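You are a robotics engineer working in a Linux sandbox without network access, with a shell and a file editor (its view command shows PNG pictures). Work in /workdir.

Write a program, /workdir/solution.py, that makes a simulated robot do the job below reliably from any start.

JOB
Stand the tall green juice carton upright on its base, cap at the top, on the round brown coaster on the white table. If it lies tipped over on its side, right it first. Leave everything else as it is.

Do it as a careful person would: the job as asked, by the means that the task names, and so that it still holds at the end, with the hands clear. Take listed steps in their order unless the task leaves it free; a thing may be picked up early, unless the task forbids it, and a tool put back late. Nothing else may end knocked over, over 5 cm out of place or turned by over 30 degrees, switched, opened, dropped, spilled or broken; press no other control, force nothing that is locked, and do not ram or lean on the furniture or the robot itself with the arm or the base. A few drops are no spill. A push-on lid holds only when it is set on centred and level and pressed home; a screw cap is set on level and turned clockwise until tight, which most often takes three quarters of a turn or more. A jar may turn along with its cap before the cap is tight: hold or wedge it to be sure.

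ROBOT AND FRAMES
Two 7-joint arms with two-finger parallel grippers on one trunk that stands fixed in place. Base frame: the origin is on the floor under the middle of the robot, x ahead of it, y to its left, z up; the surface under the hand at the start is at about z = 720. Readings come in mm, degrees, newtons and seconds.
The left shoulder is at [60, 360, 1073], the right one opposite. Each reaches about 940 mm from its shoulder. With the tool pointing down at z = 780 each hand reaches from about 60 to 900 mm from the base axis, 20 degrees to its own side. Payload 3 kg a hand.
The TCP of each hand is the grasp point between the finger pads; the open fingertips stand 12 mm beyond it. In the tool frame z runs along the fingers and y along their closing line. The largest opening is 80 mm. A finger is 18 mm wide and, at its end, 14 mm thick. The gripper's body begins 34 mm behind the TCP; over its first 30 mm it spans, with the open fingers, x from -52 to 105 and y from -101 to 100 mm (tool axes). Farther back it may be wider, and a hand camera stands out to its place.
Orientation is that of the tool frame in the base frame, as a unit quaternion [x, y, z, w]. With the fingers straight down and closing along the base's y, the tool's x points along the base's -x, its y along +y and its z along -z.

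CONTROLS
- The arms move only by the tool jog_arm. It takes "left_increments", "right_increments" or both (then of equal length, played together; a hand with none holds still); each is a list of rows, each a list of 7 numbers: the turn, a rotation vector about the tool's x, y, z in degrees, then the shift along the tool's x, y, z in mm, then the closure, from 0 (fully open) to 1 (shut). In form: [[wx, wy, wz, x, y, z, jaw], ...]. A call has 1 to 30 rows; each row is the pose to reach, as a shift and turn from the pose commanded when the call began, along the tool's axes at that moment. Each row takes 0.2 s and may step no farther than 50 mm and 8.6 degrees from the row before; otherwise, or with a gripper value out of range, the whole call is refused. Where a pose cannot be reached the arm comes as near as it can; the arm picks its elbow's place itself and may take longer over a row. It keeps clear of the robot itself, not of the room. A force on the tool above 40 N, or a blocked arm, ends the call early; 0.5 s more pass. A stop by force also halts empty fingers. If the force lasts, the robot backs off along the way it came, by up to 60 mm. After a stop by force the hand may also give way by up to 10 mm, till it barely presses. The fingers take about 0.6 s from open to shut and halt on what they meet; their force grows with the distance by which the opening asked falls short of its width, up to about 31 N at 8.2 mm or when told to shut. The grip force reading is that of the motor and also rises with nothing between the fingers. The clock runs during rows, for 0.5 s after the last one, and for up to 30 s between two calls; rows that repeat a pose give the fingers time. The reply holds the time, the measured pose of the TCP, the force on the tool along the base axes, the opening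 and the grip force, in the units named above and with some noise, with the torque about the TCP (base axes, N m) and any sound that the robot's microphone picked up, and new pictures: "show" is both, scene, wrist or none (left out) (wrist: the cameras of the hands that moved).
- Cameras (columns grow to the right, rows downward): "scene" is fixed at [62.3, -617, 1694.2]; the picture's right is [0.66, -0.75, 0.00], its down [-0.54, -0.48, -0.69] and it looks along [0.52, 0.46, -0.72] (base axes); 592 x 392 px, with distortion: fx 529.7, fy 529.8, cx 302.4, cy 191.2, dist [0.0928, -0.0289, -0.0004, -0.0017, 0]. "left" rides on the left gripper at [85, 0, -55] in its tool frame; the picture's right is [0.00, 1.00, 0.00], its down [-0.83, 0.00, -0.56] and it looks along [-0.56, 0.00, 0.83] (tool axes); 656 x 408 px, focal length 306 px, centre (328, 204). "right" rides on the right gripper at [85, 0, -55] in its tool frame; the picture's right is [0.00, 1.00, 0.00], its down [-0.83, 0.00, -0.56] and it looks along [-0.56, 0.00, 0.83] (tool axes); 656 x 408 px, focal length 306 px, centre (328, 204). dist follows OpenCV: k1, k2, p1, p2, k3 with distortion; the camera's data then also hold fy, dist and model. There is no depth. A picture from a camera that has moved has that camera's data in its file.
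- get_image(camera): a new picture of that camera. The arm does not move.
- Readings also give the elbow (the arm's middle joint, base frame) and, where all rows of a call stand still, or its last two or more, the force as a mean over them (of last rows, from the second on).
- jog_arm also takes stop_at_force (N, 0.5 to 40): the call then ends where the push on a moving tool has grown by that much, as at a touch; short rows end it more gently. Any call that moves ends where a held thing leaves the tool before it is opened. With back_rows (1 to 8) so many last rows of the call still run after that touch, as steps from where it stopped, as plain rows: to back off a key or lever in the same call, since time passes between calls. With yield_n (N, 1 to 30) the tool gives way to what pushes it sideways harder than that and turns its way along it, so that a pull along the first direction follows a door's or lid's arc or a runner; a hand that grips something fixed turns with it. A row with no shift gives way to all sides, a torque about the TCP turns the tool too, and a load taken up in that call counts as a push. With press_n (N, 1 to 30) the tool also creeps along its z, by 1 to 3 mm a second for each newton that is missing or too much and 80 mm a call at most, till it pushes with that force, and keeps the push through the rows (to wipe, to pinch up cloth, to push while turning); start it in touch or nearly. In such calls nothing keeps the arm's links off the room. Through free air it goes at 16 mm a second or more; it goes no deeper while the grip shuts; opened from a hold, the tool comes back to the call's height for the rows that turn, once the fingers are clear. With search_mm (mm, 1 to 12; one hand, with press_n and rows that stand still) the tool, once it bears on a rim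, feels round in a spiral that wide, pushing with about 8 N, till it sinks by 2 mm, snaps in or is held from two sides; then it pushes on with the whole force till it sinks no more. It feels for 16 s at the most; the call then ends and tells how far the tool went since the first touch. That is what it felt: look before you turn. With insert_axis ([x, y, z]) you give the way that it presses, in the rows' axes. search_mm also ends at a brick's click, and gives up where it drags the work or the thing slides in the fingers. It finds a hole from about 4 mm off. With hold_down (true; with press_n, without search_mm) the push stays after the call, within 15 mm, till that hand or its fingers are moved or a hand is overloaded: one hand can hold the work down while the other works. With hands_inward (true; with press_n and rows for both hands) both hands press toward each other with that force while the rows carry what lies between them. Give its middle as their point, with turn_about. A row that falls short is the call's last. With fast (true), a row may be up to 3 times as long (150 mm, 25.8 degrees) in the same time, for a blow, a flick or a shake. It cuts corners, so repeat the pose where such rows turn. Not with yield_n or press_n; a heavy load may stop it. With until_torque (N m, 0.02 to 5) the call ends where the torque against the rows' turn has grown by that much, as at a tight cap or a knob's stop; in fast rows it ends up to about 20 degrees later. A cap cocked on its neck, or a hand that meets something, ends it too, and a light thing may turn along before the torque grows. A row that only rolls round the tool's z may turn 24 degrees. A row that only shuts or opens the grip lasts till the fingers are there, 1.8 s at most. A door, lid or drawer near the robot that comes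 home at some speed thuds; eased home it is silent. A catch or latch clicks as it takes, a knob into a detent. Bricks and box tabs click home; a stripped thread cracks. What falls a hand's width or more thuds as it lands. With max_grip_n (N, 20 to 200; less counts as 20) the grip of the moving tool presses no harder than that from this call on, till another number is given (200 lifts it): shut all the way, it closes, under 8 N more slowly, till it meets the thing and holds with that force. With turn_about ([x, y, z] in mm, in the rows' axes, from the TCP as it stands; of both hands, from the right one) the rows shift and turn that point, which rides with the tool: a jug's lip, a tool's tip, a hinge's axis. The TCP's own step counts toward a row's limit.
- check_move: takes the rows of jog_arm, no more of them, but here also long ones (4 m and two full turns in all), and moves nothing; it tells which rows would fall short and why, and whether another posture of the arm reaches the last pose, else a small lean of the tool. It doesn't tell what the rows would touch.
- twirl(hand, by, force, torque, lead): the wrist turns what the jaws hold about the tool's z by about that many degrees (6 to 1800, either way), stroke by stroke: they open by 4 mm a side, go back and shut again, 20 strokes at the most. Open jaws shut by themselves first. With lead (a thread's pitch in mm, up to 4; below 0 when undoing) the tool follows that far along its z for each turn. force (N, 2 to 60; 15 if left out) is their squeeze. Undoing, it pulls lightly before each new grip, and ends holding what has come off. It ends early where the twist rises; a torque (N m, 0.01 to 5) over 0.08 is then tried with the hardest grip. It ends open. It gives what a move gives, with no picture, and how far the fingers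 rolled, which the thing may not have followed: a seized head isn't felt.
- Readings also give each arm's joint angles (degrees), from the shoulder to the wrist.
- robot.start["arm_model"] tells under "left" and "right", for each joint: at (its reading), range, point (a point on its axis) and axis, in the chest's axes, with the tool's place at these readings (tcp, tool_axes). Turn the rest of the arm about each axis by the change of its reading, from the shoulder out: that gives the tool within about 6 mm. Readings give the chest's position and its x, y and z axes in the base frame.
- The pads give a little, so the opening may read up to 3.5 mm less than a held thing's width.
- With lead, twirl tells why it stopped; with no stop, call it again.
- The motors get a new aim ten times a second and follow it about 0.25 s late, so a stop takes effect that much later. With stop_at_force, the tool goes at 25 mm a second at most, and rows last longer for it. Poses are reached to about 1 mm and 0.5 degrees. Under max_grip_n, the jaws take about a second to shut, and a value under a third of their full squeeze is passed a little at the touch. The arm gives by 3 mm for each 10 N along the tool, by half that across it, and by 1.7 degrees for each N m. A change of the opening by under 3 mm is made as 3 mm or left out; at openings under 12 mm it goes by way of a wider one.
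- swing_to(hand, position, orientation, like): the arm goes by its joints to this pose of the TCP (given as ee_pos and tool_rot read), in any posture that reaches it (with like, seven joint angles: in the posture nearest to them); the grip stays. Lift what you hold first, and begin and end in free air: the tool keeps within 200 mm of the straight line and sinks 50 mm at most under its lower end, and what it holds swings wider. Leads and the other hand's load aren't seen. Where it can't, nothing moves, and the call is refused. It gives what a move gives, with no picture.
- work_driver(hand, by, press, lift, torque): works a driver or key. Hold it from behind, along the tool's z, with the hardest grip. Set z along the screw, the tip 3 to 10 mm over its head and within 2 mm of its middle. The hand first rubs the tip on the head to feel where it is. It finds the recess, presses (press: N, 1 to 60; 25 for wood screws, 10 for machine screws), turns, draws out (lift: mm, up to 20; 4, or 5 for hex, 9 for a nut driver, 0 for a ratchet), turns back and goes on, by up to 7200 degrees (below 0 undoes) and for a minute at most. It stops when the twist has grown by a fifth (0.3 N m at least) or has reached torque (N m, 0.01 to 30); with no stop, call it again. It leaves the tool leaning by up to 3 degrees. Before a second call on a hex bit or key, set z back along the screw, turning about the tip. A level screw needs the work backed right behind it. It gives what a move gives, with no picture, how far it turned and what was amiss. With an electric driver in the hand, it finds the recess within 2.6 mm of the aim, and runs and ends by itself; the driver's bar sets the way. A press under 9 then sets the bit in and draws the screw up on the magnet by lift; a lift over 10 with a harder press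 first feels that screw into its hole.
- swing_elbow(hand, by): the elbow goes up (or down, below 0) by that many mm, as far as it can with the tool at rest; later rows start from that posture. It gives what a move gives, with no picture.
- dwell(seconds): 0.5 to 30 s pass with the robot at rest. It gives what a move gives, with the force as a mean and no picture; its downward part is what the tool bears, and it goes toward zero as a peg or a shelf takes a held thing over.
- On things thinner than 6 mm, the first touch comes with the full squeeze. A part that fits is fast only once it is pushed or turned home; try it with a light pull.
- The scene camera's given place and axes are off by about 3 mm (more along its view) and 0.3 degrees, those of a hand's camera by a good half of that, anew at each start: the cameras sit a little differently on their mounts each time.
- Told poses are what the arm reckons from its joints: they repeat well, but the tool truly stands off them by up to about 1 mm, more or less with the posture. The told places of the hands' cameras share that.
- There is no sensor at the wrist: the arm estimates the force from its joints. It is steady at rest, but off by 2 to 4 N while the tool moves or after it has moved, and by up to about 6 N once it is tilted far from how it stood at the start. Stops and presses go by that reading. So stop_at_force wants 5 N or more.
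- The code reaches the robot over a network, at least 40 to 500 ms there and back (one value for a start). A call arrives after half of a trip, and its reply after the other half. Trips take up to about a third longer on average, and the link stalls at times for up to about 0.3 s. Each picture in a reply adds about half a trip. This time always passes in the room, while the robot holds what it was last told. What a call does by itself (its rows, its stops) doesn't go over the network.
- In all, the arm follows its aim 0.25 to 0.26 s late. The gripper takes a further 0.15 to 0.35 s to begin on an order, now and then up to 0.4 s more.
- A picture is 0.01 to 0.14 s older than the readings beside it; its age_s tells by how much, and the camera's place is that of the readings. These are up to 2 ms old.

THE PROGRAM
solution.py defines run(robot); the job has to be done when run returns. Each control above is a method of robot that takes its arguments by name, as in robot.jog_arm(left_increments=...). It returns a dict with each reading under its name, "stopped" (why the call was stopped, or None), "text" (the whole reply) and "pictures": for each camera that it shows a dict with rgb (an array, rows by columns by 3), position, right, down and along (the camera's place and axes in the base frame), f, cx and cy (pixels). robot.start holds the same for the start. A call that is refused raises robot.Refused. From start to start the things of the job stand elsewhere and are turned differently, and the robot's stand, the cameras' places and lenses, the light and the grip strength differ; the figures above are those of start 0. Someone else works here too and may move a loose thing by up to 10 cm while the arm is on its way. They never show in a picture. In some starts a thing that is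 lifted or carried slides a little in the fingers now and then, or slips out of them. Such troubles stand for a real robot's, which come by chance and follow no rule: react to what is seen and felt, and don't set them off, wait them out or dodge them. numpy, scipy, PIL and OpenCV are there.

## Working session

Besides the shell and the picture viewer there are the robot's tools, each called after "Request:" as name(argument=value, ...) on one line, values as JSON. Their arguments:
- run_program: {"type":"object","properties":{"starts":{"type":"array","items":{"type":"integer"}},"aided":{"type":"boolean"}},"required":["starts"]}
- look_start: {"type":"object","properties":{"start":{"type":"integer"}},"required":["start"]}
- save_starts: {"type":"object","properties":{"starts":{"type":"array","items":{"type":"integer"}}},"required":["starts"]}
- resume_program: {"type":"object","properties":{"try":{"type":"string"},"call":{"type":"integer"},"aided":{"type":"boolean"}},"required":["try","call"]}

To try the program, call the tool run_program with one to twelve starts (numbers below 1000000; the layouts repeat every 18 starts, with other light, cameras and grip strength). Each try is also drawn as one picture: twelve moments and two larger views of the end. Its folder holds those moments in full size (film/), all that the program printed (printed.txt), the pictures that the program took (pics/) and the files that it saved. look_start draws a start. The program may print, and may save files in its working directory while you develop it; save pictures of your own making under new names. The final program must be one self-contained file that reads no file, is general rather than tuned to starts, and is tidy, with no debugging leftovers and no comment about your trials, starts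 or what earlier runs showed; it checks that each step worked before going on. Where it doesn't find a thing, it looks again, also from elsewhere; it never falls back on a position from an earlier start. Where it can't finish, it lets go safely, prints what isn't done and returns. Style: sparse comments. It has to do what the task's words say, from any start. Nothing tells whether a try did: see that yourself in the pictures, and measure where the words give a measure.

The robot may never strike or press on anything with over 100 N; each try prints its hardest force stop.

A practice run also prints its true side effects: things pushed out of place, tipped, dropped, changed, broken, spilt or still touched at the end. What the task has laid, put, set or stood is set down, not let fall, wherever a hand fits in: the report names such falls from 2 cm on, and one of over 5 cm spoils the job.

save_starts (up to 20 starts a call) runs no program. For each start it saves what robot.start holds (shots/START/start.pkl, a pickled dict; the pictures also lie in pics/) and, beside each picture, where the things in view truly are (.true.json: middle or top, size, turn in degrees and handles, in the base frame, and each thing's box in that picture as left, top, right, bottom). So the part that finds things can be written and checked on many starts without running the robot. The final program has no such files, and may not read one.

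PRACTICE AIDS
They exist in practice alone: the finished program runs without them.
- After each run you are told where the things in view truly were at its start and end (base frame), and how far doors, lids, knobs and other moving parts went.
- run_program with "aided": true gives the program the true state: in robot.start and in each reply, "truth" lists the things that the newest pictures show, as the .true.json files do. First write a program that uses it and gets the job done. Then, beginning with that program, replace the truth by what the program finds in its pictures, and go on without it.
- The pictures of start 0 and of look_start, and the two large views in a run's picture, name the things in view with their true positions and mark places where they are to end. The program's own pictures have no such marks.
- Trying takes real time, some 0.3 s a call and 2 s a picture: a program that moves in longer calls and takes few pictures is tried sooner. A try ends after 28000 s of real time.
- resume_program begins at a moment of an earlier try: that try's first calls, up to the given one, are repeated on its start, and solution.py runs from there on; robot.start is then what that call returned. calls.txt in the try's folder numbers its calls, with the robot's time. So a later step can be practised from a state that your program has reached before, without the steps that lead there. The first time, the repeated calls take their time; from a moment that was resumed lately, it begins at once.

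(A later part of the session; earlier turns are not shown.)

```bash
cd /workdir/dev && wc -l p*.py tail.py && cat p1_geometry.py
```

```text
  164 p1_geometry.py
  307 p2_vision.py
  143 p3_plan.py
  300 p4_job.py
   62 tail.py
  976 total
"""Stand the green juice carton upright on the round brown coaster.

One hand takes the carton across its middle, swings it upright and sets it down, while the
other hand's camera watches. Lengths are in mm and angles in degrees, in the base frame.
"""
from collections import namedtuple
from contextlib import suppress
from itertools import product

import cv2
import numpy as np
from scipy import ndimage
from scipy.spatial.transform import Rotation

TABLE = 720.0
UP = np.array([0.0, 0.0, 1.0])
WORK_AREA = np.array([[250.0, -650.0], [1100.0, 550.0]])

# The carton's frame lies in the middle of its body, with z toward the cap. Its sides bulge.
HALF_LENGTH, HALF_EDGE, HALF_WIDTH, CAP_HEIGHT = 111.0, 32.4, 34.0, 11.0
COASTER_RADIUS, COASTER_HEIGHT = 50.0, 6.0


# ---------------------------------------------------------------- geometry

class Pose(namedtuple("Pose", "p R")):
    """A position and a rotation matrix, or equally shaped arrays of them."""

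    def __matmul__(self, other):
        return Pose(self.p + (self.R @ other.p[..., None])[..., 0], self.R @ other.R)

    def inverse(self):
        return Pose(-self.R.T @ self.p, self.R.T)

    def place(self, points):
        return points @ np.swapaxes(self.R, -1, -2) + self.p[..., None, :]

    def shifted(self, by):
        return Pose(self.p + by, self.R)

    def gap(self, other):
        angle = np.linalg.norm(rotation_vector(self.R.T @ other.R))
        return np.array([np.linalg.norm(other.p - self.p), angle])


def stacked(poses):
    return Pose(*map(np.array, zip(*poses)))


def listed(poses):
    return [Pose(p, R) for p, R in zip(*poses)]


def unit(v):
    return v / np.linalg.norm(v, axis=-1, keepdims=True)


def rotation(vector):
    return Rotation.from_rotvec(vector, degrees=True).as_matrix()


def rotation_vector(R):
    return Rotation.from_matrix(R).as_rotvec(degrees=True)


def frame(x, z):
    y = unit(np.cross(z, x))
    return np.stack([np.cross(y, unit(z)), y, unit(z)], axis=-1)


def bearing(angle):
    angle = np.radians(angle)
    return np.stack([np.cos(angle), np.sin(angle), 0 * angle], axis=-1)


def heading_of(pose):
    return np.degrees(np.arctan2(pose.R[0, 1], -pose.R[1, 1]))


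def between(start, end, steps, yaw=0.0):
    """Even steps to the end pose, of whose turn the given part is made about the vertical."""
    shares = np.arange(1, steps + 1)[:, None] / steps
    rest = rotation_vector(start.R.T @ rotation(-yaw * UP) @ end.R)
    return listed((start.p + shares * (end.p - start.p), rotation(shares * yaw * UP) @ start.R @ rotation(shares * rest)))


def ways_round(start, end, steps):
    """The two ways to a pose: turning left and turning right about the vertical."""
    yaw = (heading_of(end) - heading_of(start)) % 360
    return [between(start, end, steps, way) for way in (yaw, yaw - 360)]


def ramp(value, low, high):
    return np.clip((value - low) / (high - low), 0.0, 1.0)


FINGER_SPHERES = 8


def hand_spheres(width):
    """Spheres (x, y, z, radius) round fingers, palm, camera and wrist, in the tool frame."""
    fingers = [(0, side * (width / 2 + out), z, radius) for side in (-1, 1)
               for out, z, radius in ((7, 3, 13), (11, -9, 13), (15, -21, 14), (17, -33, 15))]
    palm = [(0, y, -66, 30) for y in range(-78, 79, 26)]
    rest = [(85, 0, -55, 22), (50, 0, -80, 16), (-60, 0, -130, 42)]
    wrist = [(0, 0, z, 50) for z in (-125, -170, -210, -250)]
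    return np.array(fingers + palm + rest + wrist, float)


class Kinematics:
    """An arm's model, worked for many postures at once."""

    def __init__(self, start, side):
        model = start["arm_model"][side]
        origin, chest = np.array(start["chest position"]), np.array(start["chest axes"])
        self.home = np.array(model["at"], float)
        self.low, self.high = np.array(model["range"], float).T
        self.points = np.array(model["point"]) @ chest + origin
        self.axes = unit(np.array(model["axis"]) @ chest)
        tool_axes = np.array(model["tool_axes"]) @ chest
        self.tool = Pose(np.array(model["tcp"]) @ chest + origin, frame(tool_axes[0], tool_axes[2]))

    def forward(self, q):
        R, t = np.tile(np.eye(3), (len(q), 1, 1)), np.zeros((len(q), 3))
        points, axes = [], []
        for point, axis, angle in zip(self.points, self.axes, np.radians(q - self.home).T):
            points.append(R @ point + t)
            axes.append(R @ axis)
            K = np.cross(np.eye(3), axis)
            R = R @ (np.eye(3) + np.sin(angle)[:, None, None] * K + (1 - np.cos(angle))[:, None, None] * (K @ K))
            t = points[-1] - R @ point
        return R @ self.tool.p + t, R @ self.tool.R, np.stack(points, 1), np.stack(axes, 1)

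    def inverse(self, q, goals, rounds):
        """The least joint motion from q to the goals, and by how much each is missed."""
        for done in range(rounds + 1):
            p, R, points, axes = self.forward(q)
            turn = Rotation.from_matrix(goals.R @ R.transpose(0, 2, 1)).as_rotvec()
            error = np.hstack([goals.p - p, 200 * turn])
            if done == rounds:
                return q, np.linalg.norm(error, axis=1)
            J = np.concatenate([np.cross(axes, p[:, None] - points), 200 * axes], axis=2)
            step = J @ np.linalg.solve(J.transpose(0, 2, 1) @ J + 150 * np.eye(6), error[..., None])
            step = np.degrees(step[..., 0])
            step /= np.maximum(1, np.abs(step).max(axis=1, keepdims=True) / 20)
            q = np.clip(q + step, self.low + 2, self.high - 2)

    def spheres(self, q, width=80.0):
        """Spheres round the whole arm, the fingers' first."""
        p, R, points, axes = self.forward(q.reshape(-1, 7))
        hand = hand_spheres(width)
        shoulder, elbow, wrist = points[:, 1], points[:, 3], points[:, 5]
        links = [shoulder - 150 * UP] + [shoulder + t * (elbow - shoulder) for t in (0, 0.3, 0.65)]
        links += [elbow + t * (wrist - elbow) for t in (0, 0.25, 0.5, 0.75)]
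        links += [wrist + out * axes[:, 5] for out in (-70, 0, 70)]
        centres = np.concatenate([Pose(p, R).place(hand[:, :3]), np.stack(links, 1)], axis=1)
        radii = np.r_[hand[:, 3], 100, 120, 80, 80, 115, 85, 85, 85, 58, 60, 58]
        return np.dstack([centres, np.tile(radii, (len(p), 1))]).reshape(*q.shape[:-1], -1, 4)

    def strain(self, q):
        """Grows near joint limits, a stretched elbow and a straight wrist, where the arm may flip."""
        margin = np.minimum(q - self.low, self.high - q)
        return (ramp(margin, 14, 2) ** 2).sum(-1) + ramp(q[..., 3], 50, 25) ** 2 + 2 * ramp(q[..., 5], 25, -5) ** 2
```

```bash
cd /workdir/dev && cat p2_vision.py
```

```text
# ---------------------------------------------------------------- pictures

FAR = 1e4
BALL = unit(np.array([d for d in product((-1.0, 0.0, 1.0), repeat=3) if any(d)]))
CORNERS = np.array(list(product((-1, 1), repeat=3))) * [HALF_WIDTH, HALF_WIDTH, HALF_LENGTH]
SIDES = np.array([[1.0, 0, 0], [0, 1, 0], [-1, 0, 0], [0, -1, 0]])


def white_of(rgb):
    """The colour of the white table, which fills most of a picture."""
    pixels = rgb.reshape(-1, 3)[::7].astype(float) + 1
    level = pixels.mean(1)
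    pale = (level >= np.median(level)) & (np.ptp(pixels, axis=1) < 0.35 * level)
    return np.median(pixels[pale] if pale.any() else pixels, axis=0)


class View:
    """A picture as a pinhole camera sees it, with colour maps and the depth of what blocks it."""

    def __init__(self, picture, white, spheres, slack):
        self.origin = np.array(picture["position"], float)
        self.axes = np.array([picture["right"], picture["down"], picture["along"]], float)
        self.f, self.slack = picture["f"], slack
        self.centre = np.array([picture["cx"], picture["cy"]], float)
        rgb = np.ascontiguousarray(picture["rgb"])
        if picture.get("dist") is not None:
            lens, pinhole = (np.array([[self.f, 0, self.centre[0]], [0, fy, self.centre[1]], [0, 0, 1]])
                             for fy in (picture.get("fy", self.f), self.f))
            rgb = cv2.undistort(rgb, lens, np.array(picture["dist"], float), None, pinhole)
        self.size = np.array(rgb.shape[1::-1])
        self.colour = np.log(cv2.GaussianBlur(rgb / white * white.mean(), (0, 0), 0.8) + 6).astype(np.float32)
        r, g, b = self.colour.transpose(2, 0, 1)
        self.light = np.exp(self.colour.mean(2)) / np.float32(white.mean())
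        self.green = ramp(np.minimum(g - r, g - b + 0.02), 0.05, 0.2) * ramp(b - r, -0.22, -0.1)
        self.red = ramp(r - g, 0.3, 0.5) * ramp(g - b, 0.25, 0.12)
        r, g, b = cv2.GaussianBlur(self.colour, (0, 0), 1.2).transpose(2, 0, 1)
        self.brown = ramp(r - g, 0.08, 0.15) * ramp(r - g, 0.55, 0.42) * ramp(g - b, 0.12, 0.22)
        self.blocked = np.full(rgb.shape[:2], FAR, np.float32)
        for x, y, z, radius in spheres:
            self.block(BALL * radius * 1.05 + [x, y, z])

    def project(self, points):
        local = (points - self.origin) @ self.axes.T
        depth = local[..., 2]
        return self.centre + self.f * local[..., :2] / np.maximum(depth, 1.0)[..., None], depth

    def outline(self, points):
        pixels, depth = self.project(points)
        mask = np.zeros(self.blocked.shape, np.uint8)
        if (depth > 10).sum() > 2:
            cv2.fillConvexPoly(mask, cv2.convexHull(pixels[depth > 10].round().astype(np.int32)), 1)
        return mask > 0

    def block(self, points):
        mask = self.outline(points)
        self.blocked[mask] = np.minimum(self.blocked[mask], self.project(points.mean(0))[1])

    def at(self, image, pixels):
        column, row = np.moveaxis(np.clip(pixels.round(), 0, self.size - 1).astype(int), -1, 0)
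        return image[row, column]

    def shows(self, pixels, depth):
        inside = ((pixels >= 2) & (pixels < self.size - 3)).all(-1)
        return inside & (depth > 15) & (self.at(self.blocked, pixels) > depth + 10)

    def sample(self, image, points):
        pixels, depth = self.project(points)
        return self.at(image, pixels), self.shows(pixels, depth)


def camera_offset(view, tool):
    """How far a hand's camera sits along the tool's y from its told place: the open fingers are symmetric."""
    slope = cv2.Sobel(view.colour.mean(2), cv2.CV_32F, 1, 0) * (view.blocked < FAR)
    rows, columns = np.nonzero(slope[:, :int(view.centre[0])] > 0.3)
    tip, depth = view.project(tool.p)
    shifts = np.arange(-40, 41)
    mirrored = np.clip(int(round(2 * tip[0])) - columns + shifts[:, None], 0, view.size[0] - 1)
    match = (slope[rows, columns] * np.maximum(-slope[rows, mirrored], 0)).sum(1)
    return -shifts[match.argmax()] / 2 * depth / view.f if match.any() else 0.0


def smooth_at(image, pixels):
    return cv2.remap(image, pixels.astype(np.float32), None, cv2.INTER_LINEAR, borderMode=cv2.BORDER_REPLICATE)


# ---------------------------------------------------------------- the carton

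def carton_edges():
    """Points along the carton's edges and bulges: place, direction and both faces' normals."""
    rows = []
    for side in SIDES:
        across = np.cross(UP, side)
        lean = (HALF_WIDTH - HALF_EDGE) / HALF_EDGE
        for z in np.linspace(-0.92, 0.92, 17) * HALF_LENGTH:
            rows.append((HALF_EDGE * (side + across) + z * UP, UP, side + lean * across, across + lean * side))
            if abs(z) < 0.75 * HALF_LENGTH:
                rows.append((HALF_WIDTH * side + z * UP, UP, side + lean * across, side - lean * across))
        for end, t in product((-UP, UP), np.linspace(-0.8, 0.8, 8)):
            rows.append((HALF_EDGE * (side + t * across) + HALF_LENGTH * end, across, side, end))
    return np.array(rows).transpose(1, 0, 2)


def carton_margins():
    """Points on the margins of the four sides, which are green all round, and their normals."""
    rows = []
    for side in SIDES:
        across, face = np.cross(UP, side) * (HALF_EDGE - 2), side * HALF_EDGE
        rows += [(face + t * across + z * UP, side) for t, z in product((-1, 1), np.linspace(-107, 107, 8))]
        rows += [(face + t * across + z * UP, side) for t, z in product((-0.4, 0.4), (-108, 108))]
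    return np.array(rows).transpose(1, 0, 2)


EDGES, MARGINS = carton_edges(), carton_margins()
GRAZING = 0.2  # a side seen flatter than this mirrors the room
RESTING = (2.5, 30, 30, 20, 1.5, 5)
STANDING = (30, 30, 3.5, 1.5, 1.5, 25)
HELD = (12, 1, 25, 1, 12, 1)


def is_upright(carton):
    return abs(carton.R[2, 2]) > 0.7


def lowest(carton):
    return carton.place(CORNERS)[:, 2].min()


def match_outline(view, carton, reach):
    """The edge found within reach of each visible point of the outline, and how sure it is.

    Where the green margin is too thin to show its colour, it still shows as a dark line.
    """
    points = carton.place(EDGES[0])
    tangent, first, second = EDGES[1:] @ carton.R.T
    sight = unit(view.origin - points)
    pixels, depth = view.project(points)
    facing = np.sort([(first * sight).sum(1), (second * sight).sum(1)], axis=0)
    keep = (facing[0] < 0) & (facing[1] > GRAZING) & view.shows(pixels, depth)
    if not keep.any():
        return np.zeros((0, 3)), np.zeros((0, 3)), np.zeros(0), np.zeros(0)
    points, pixels, depth = points[keep], pixels[keep], depth[keep]
    outward = unit(np.cross(tangent[keep], sight[keep]))
    outward *= np.sign((outward * (first + second)[keep]).sum(1))[:, None]
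    across = unit((outward @ view.axes.T)[:, :2])
    per_mm = ((view.project(points + 0.1 * outward)[0] - pixels) * across).sum(1) / 0.1
    offsets = np.linspace(-reach, reach, 61)
    line = pixels[:, None] + (per_mm[:, None] * offsets)[..., None] * across[:, None]
    span = (np.maximum(1.5, 0.5 * per_mm)[:, None] * across)[:, None]
    fading = smooth_at(view.green, line - span) - smooth_at(view.green, line + span)
    rise = smooth_at(view.light, line + span / 2) - smooth_at(view.light, line - span / 2)
    fall = smooth_at(view.light, line - 2.5 * span) - smooth_at(view.light, line - span / 2)
    green_edge, dark_line = fading > 0.2, (rise > 0.025) & (fall > 0.02)
    score = np.where(green_edge, fading * (0.1 + np.abs(rise)), 0) + np.where(dark_line, 0.15 * rise, 0)
    score *= (1 - 0.4 * (offsets / reach) ** 2) * view.shows(line + span, depth[:, None])
    best, rows = score.argmax(1), np.arange(len(points))
    found = (score[rows, best] > 0) & (best > 0) & (best < len(offsets) - 1)
    return points, outward, offsets[best], found * np.where(green_edge[rows, best], 1.0, 0.5)


Fit = namedtuple("Fit", "pose hits misses")


def fit_carton(views, guess, spread):
    """Fits the outline in all views. spread: how far the guess may be off along and about its axes."""
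    sigma = np.r_[spread, np.repeat([view.slack for view in views], 3)]
    state = np.zeros(len(sigma))

    def posed(view=None):
        shift = 0 if view is None else state[6 + 3 * view:9 + 3 * view]
        return (guess @ Pose(state[:3], rotation(state[3:6]))).shifted(shift)

    for reach in (18, 14, 10, 7, 5, 4, 4):
        matches = []
        for i, view in enumerate(views):
            points, outward, offset, sure = match_outline(view, posed(i), reach)
            J = np.zeros((len(points), len(state)))
            J[:, :3] = outward @ guess.R
            J[:, 3:6] = np.radians(np.cross(points - posed(i).p, outward) @ guess.R)
            J[:, 6 + 3 * i:9 + 3 * i] = outward
            matches.append((J, offset, sure, 0.5 + np.linalg.norm(points - view.origin, axis=1) / view.f))
        J, offset, sure, noise = map(np.concatenate, zip(*matches))
        step = np.zeros(len(state))
        for tolerance in (reach / 2, reach / 3, reach / 5, reach / 5):
            weighted = J.T * (sure / noise / (1 + ((offset - J @ step) / tolerance) ** 2)) ** 2
            step = np.linalg.solve(weighted @ J + np.diag(sigma ** -2.0), weighted @ offset - state / sigma ** 2)
        state += step
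    sure = sure * (np.abs(offset - J @ step) < 1.0 + noise)
    return Fit(posed(), int((sure == 1).sum()), int((sure == 0).sum()))


def best_fit(views, guesses, spread=None, least=12):
    """The best supported fit, with a slight preference for the earlier guesses."""
    fits = [fit_carton(views, guess, spread or (STANDING if is_upright(guess) else RESTING)) for guess in guesses]
    fits = [fit for fit in fits if fit.hits >= max(least, 1.5 * fit.misses)]
    return fits[np.argmax([fit.hits - fit.misses - 2 * i for i, fit in enumerate(fits)])].pose if fits else None


def cap_evidence(views, carton):
    """Positive if the cap is at +z: the apple is printed near the base, cap and folded ears lie opposite."""
    def contrast(view, image, patch):
        (one, seen), (other, seen_too) = (view.sample(image, carton.place(patch * [1, 1, end])) for end in (1, -1))
        return ((one - other) * (seen & seen_too)).mean()

    total = 0.0
    cap = np.array(list(product((-9, 0, 9), (-9, 0, 9), (HALF_LENGTH + 7, HALF_LENGTH + 10))))
    for view in views:
        for side in SIDES:
            if unit(view.origin - carton.p - carton.R @ side * HALF_WIDTH) @ carton.R @ side > 0.15:
                face, across = side * HALF_WIDTH, np.cross(UP, side)
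                apple = np.array([face + t * across + z * UP for t, z in product((-12, 0, 12), (-70, -55, -40))])
                ear = np.array([face + t * across + z * UP for t, z in product((-5, 0, 5), (92, 97))])
                total += 2 * contrast(view, view.red, apple) + 0.7 * contrast(view, view.green, ear)
        if abs(unit(view.origin - carton.p) @ carton.R[:, 2]) < 0.45:
            total += 0.7 * contrast(view, view.green, cap)
    return total


def likely_poses(views, count=8):
    """Lying and standing poses whose margins fall on green."""
    grid = np.array(list(product(*(np.arange(low, high, 12.0) for low, high in WORK_AREA.T))))
    distances = [cv2.distanceTransform((view.green < 0.5).astype(np.uint8), cv2.DIST_L2, 3) for view in views]

    def nearness(points, normals, scale):
        total = 0.0
        for view, distance in zip(views, distances):
            pixels, depth = view.project(points)
            seen = view.shows(pixels, depth) & (((view.origin - points) * normals).sum(-1) >= 0)
            total = total + seen * (2 * np.exp(-(view.at(distance, pixels) * depth / view.f / scale) ** 2) - 1)
        return total

    lying = [frame(UP, bearing(yaw)) for yaw in range(0, 180, 9)]
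    standing = [frame(bearing(yaw), UP) for yaw in range(0, 90, 18)]
    scored = []
    for turns, height in ((lying, HALF_WIDTH), (standing, HALF_LENGTH + 3)):
        centres = np.c_[grid, np.full(len(grid), TABLE + height)]
        centres = centres[nearness(centres, 0, 45) > 0]
        for R in turns if len(centres) else ():
            points, normals = MARGINS @ R.T
            score = nearness(centres[:, None] + points, normals, 8).sum(1)
            scored += [(score[i], Pose(centres[i], R)) for i in np.argsort(-score)[:12]]
    chosen = []
    for _, pose in sorted(scored, key=lambda entry: -entry[0]):
        if len(chosen) < count and all((pose.gap(other) > (20, 12)).any() for other in chosen):
            chosen.append(pose)
    return chosen


def find_carton(views, last_seen=None):
    guesses = [last_seen] if last_seen and abs(lowest(last_seen) - TABLE) < 12 else []
    carton = best_fit(views, guesses + likely_poses(views), least=30)
    evidence = cap_evidence(views, carton) if carton else 0.0
    if abs(evidence) < 0.4:
        return None
    return carton if evidence > 0 else Pose(carton.p, carton.R * [1, -1, -1])


# ---------------------------------------------------------------- the coaster and the rest of the table

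def table_grid(step, height):
    x, y = np.meshgrid(*(np.arange(low, high, step) for low, high in WORK_AREA.T), indexing="ij")
    return np.stack([x, y, np.full(x.shape, TABLE + height)], axis=-1)


def find_coaster(views, carton):
    """The middle of a brown disc of the coaster's size, which may be partly hidden."""
    grid = table_grid(2.0, COASTER_HEIGHT / 2)
    radius = np.hypot(*np.mgrid[-33:34, -33:34]) * 2.0 - COASTER_RADIUS
    inside, around = (ring / ring.sum() for ring in ((radius < -1) & (radius > -14), (radius > 1) & (radius < 14)))
    total = np.zeros(grid.shape[:2])
    for view in views:
        brown, seen = view.sample(view.brown, grid)
        if carton is not None:
            seen &= ~view.sample(view.outline(carton.place(CORNERS)), grid)[0]
        score = cv2.filter2D((2.0 * brown - 1) * seen, -1, inside) - 2 * cv2.filter2D(1.0 * brown * seen, -1, around)
        total += np.maximum(score, -0.1) / max(view.slack, 2.0) * 2.0
    peak = np.unravel_index(total.argmax(), total.shape)
    return grid[peak] * [1, 1, 0] + UP * (TABLE + COASTER_HEIGHT) if total[peak] > 0.2 else None


class Clutter:
    """Distances to the other things on the table, which fill what every picture shows as busy."""

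    STEP, LAYERS = 10.0, 26

    def __init__(self, views, carton, coaster):
        grid = np.stack([table_grid(self.STEP, layer * self.STEP) for layer in range(self.LAYERS)], axis=2)
        votes, free = np.zeros(grid.shape[:3], int), np.zeros(grid.shape[:3], bool)
        for view in views:
            hidden = view.outline(carton.place(CORNERS * 1.2))
            known = hidden | view.outline(coaster + bearing(np.arange(0, 360, 20)) * (COASTER_RADIUS + 12))
            detail = cv2.GaussianBlur(view.colour, (0, 0), 1.0) - cv2.GaussianBlur(view.colour, (0, 0), 2.5)
            edges = (np.abs(detail.mean(2)) > 0.018) & ~known & (view.blocked == FAR)
            size = int(80 * view.f / np.linalg.norm(view.origin - carton.p)) | 1
            disc = cv2.getStructuringElement(cv2.MORPH_ELLIPSE, (size, size))
            busy, seen = view.sample(cv2.morphologyEx(edges.astype(np.uint8), cv2.MORPH_CLOSE, disc) > 0, grid)
            seen &= ~view.sample(hidden, grid)[0]
            votes += seen & busy
            free |= seen & ~busy
        needed = np.where(grid[..., 2] < TABLE + 100, 1, 2)
        self.taken = np.logical_and.accumulate((votes >= needed) & ~free, axis=2)
        self.distance = ndimage.distance_transform_edt(~self.taken) * self.STEP

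    def room(self, points):
        cells = np.round((points - [*WORK_AREA[0], TABLE]) / self.STEP).astype(int)
        inside = np.clip(cells, 0, np.array(self.distance.shape) - 1)
        return self.distance[tuple(np.moveaxis(inside, -1, 0))] + np.linalg.norm(cells - inside, axis=-1) * self.STEP
```

```bash
cd /workdir/dev && cat p3_plan.py
```

```text
# ---------------------------------------------------------------- planning

CARRY_HEIGHT, SAFE_HEIGHT = 30.0, TABLE + 370
LOOK_GAP, NEAR_GAP, RETREAT = 140.0, 55.0, 95.0
CAMERA_MOUNT = Pose(np.array([85.0, 0.0, -55.0]), rotation([0, -34, 0]))
HULL = np.array(list(product((-1, 1), (-1, 1), np.linspace(-1, 1.05, 7)))) * [HALF_EDGE, HALF_EDGE, HALF_LENGTH]

Plan = namedtuple("Plan", "cost arm hold approach route path postures")


def hold_at(lean, depth, camera_end):
    """The tool in the carton's frame: over the +x side, a little capward of the balance point."""
    return Pose(np.array([depth, 0.0, 12.5]), frame(camera_end * UP, -rotation([0, -lean, 0])[:, 0]))


HOLDS = [(0.0, hold_at(10, 5, -1)), (0.5, hold_at(0, 4, -1)), (0.7, hold_at(0, 4, 1)), (1.0, hold_at(20, 11, -1))]


def carried(states):
    """The carton's poses for states of x, y, the cap's heading, the pitch and the room beneath it."""
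    x, y, heading, pitch, room = np.moveaxis(states, -1, 0)
    sin, cos = np.sin(np.radians(pitch)), np.cos(np.radians(pitch))
    axis = bearing(heading) * cos[..., None] + UP * sin[..., None]
    face = UP * cos[..., None] - bearing(heading) * sin[..., None]
    return Pose(np.stack([x, y, TABLE + room + HALF_LENGTH * sin + HALF_WIDTH * cos], axis=-1), frame(face, axis))


def lifted_state(carton):
    return np.array([*carton.p[:2], heading_of(carton), 90.0 * is_upright(carton), CARRY_HEIGHT])


def free_sides(carton):
    """The carton's frame, turned so that +x is a side over which the hand can come."""
    turned = [Pose(carton.p, carton.R @ rotation(angle * UP)) for angle in (0, 90, 180, 270)]
    return turned if is_upright(carton) else [max(turned, key=lambda pose: pose.R[2, 0])]


def raised(pose):
    return pose.shifted(UP * max(0.0, SAFE_HEIGHT - pose.p[2]))


def crowding(room):
    """A cost for paths (first axis) whose steps (second axis) bring any part near an obstacle."""
    worst = ramp(room.min(-1), 45, -5) ** 2
    return 2 * worst.max(-1) + 0.3 * worst.sum(-1)


def rehearse(arm, joints, paths, clutter=None):
    """The arm's postures along each path, and a cost for short reach, strain and tight places."""
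    joints = np.tile(joints, (len(paths.p), 1))
    postures, misses = [], []
    for step in zip(paths.p.swapaxes(0, 1), paths.R.swapaxes(0, 1)):
        joints, miss = arm.kinematics.inverse(joints, Pose(*step), 5)
        postures.append(joints)
        misses.append(miss)
    postures, strain = np.stack(postures, 1), arm.kinematics.strain(np.stack(postures, 1))
    cost = np.maximum(np.max(misses, 0) - 2, 0) + strain.max(1) + strain.mean(1)
    if clutter:
        spheres = arm.kinematics.spheres(postures)[..., FINGER_SPHERES:, :]
        cost += crowding(np.minimum(clutter.room(spheres[..., :3]), spheres[..., 2] - TABLE + 25) - spheres[..., 3])
    return postures, cost


def stations(routes):
    counts = (3, 12, 5, 3)
    legs = [np.linspace(routes[:, i], routes[:, i + 1], count + 1, axis=1)[:, 1:] for i, count in enumerate(counts)]
    return np.concatenate([routes[:, :1], *legs], axis=1)


def possible_routes(state, coaster, clutter):
    """Routes that shift the carton to a clear spot, turn it, stand it up and bring it over the coaster."""
    def route(spot, turn):
        heading, pitch = state[2] + turn, state[3]
        corners = [(*spot, state[2], pitch), (*spot, heading, pitch), (*spot, heading, 90), (*coaster[:2], heading, 90)]
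        return [state] + [(*corner, CARRY_HEIGHT) for corner in corners]

    ring = [distance * bearing(angle) for distance, angle in product((50, 100, 150), range(0, 360, 30))]
    spots = np.vstack([coaster, [*state[:2], TABLE], coaster + ring])[:, :2]
    sweep = HALF_LENGTH + CAP_HEIGHT if state[3] < 90 else HALF_WIDTH
    costs = 2 * ramp(clutter.room(np.c_[spots, np.full(len(spots), TABLE)]) - sweep, 40, -80) ** 2
    costs += np.linalg.norm(spots - coaster[:2], axis=1) / 200
    shifts = carried(stations(np.array([route(spot, 0) for spot in spots]))[:, :4])
    best = np.argsort(costs + crowding(clutter.room(shifts.place(HULL))))[:5]
    choices = list(product(best, range(-270, 271, 15)))
    routes = np.array([route(spots[i], turn) for i, turn in choices])
    costs = np.array([costs[i] + abs(turn) / 400 for i, turn in choices])
    return routes, costs + crowding(clutter.room(carried(stations(routes)).place(HULL)))


def plan_carry(arm, joints, hold, state, coaster, clutter):
    routes, costs = possible_routes(state, coaster, clutter)
    states = stations(routes)
    tools = carried(np.concatenate([states, states[:, -1:] * [1, 1, 1, 1, 0]], axis=1)) @ hold
    clear = Pose(tools.p[:, -1:], tools.R[:, -1:]) @ Pose(-RETREAT * UP, np.eye(3))
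    paths = Pose(*(np.concatenate(parts, axis=1) for parts in zip(tools, clear)))
    postures, effort = rehearse(arm, joints, paths, clutter)
    costs += effort
    return [Plan(costs[i], arm, hold, [], routes[i], listed((paths.p[i], paths.R[i])), postures[i])
            for i in np.argsort(costs)[:40:8]]


def plan_transfer(arms, carton, coaster, clutter):
    """Plans for the whole job, the easiest first."""
    grasps = []
    for arm, side, (cost, hold) in product(arms, free_sides(carton), HOLDS):
        grasp = side @ hold
        descent = [grasp.shifted(gap * side.R[:, 0]) for gap in (LOOK_GAP, NEAR_GAP, 0.0)]
        start, end = (raised(pose) if is_upright(carton) else pose for pose in (arm.pose, descent[0]))
        ways = [[start] + way + descent for way in ways_round(start, end, 9)]
        postures, efforts = rehearse(arm, arm.joints, stacked(map(stacked, ways)), clutter)
        grasps += [(cost + effort, arm, side, hold, way, joints) for way, joints, effort in zip(ways, postures, efforts)]
    plans = []
    for cost, arm, side, hold, way, postures in sorted(grasps, key=lambda grasp: grasp[0])[:6]:
        plans += [plan._replace(cost=cost + plan.cost, approach=way, postures=np.vstack([postures, plan.postures]))
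                  for plan in plan_carry(arm, postures[-1], hold, lifted_state(side), coaster, clutter)]
    return sorted(plans, key=lambda plan: plan.cost)


def gap_between(spheres, others):
    apart = np.linalg.norm(spheres[..., None, :3] - others[:, :3], axis=-1)
    return (apart - spheres[..., None, 3] - others[:, 3]).min((-1, -2))


def plan_watching(arm, target, other, other_postures):
    """A path to where the arm's camera sees the target, clear of the other arm and not hidden by it at the end."""
    bodies = other.kinematics.spheres(other_postures)
    paths, costs = [], []
    for angle, distance in product(range(0, 360, 20), (300, 360, 420)):
        place = target + distance * bearing(angle) + 430 * UP
        camera = Pose(place, frame(bearing(angle), target + 80 * UP - place))
        sight = np.c_[np.linspace(place, target, 20), np.zeros(20)]
        hidden = ramp(gap_between(sight, np.vstack(bodies[-4:])), 60, -10) ** 2
        start = raised(arm.pose)
        for way in ways_round(start, camera @ CAMERA_MOUNT.inverse(), 8):
            paths.append([start] + way)
            costs.append(distance / 200 + np.linalg.norm(way[-1].p - start.p) / 800 + 4 * hidden)
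    postures, effort = rehearse(arm, arm.joints, stacked(map(stacked, paths)))
    spheres = arm.kinematics.spheres(postures)
    passing = gap_between(spheres, other.spheres()).min(1)
    waiting = np.min([gap_between(spheres[:, -1], body) for body in bodies], axis=0)
    return paths[np.argmin(costs + effort + np.maximum(40 - passing, 0) / 10 + np.maximum(70 - waiting, 0) / 10)]
```

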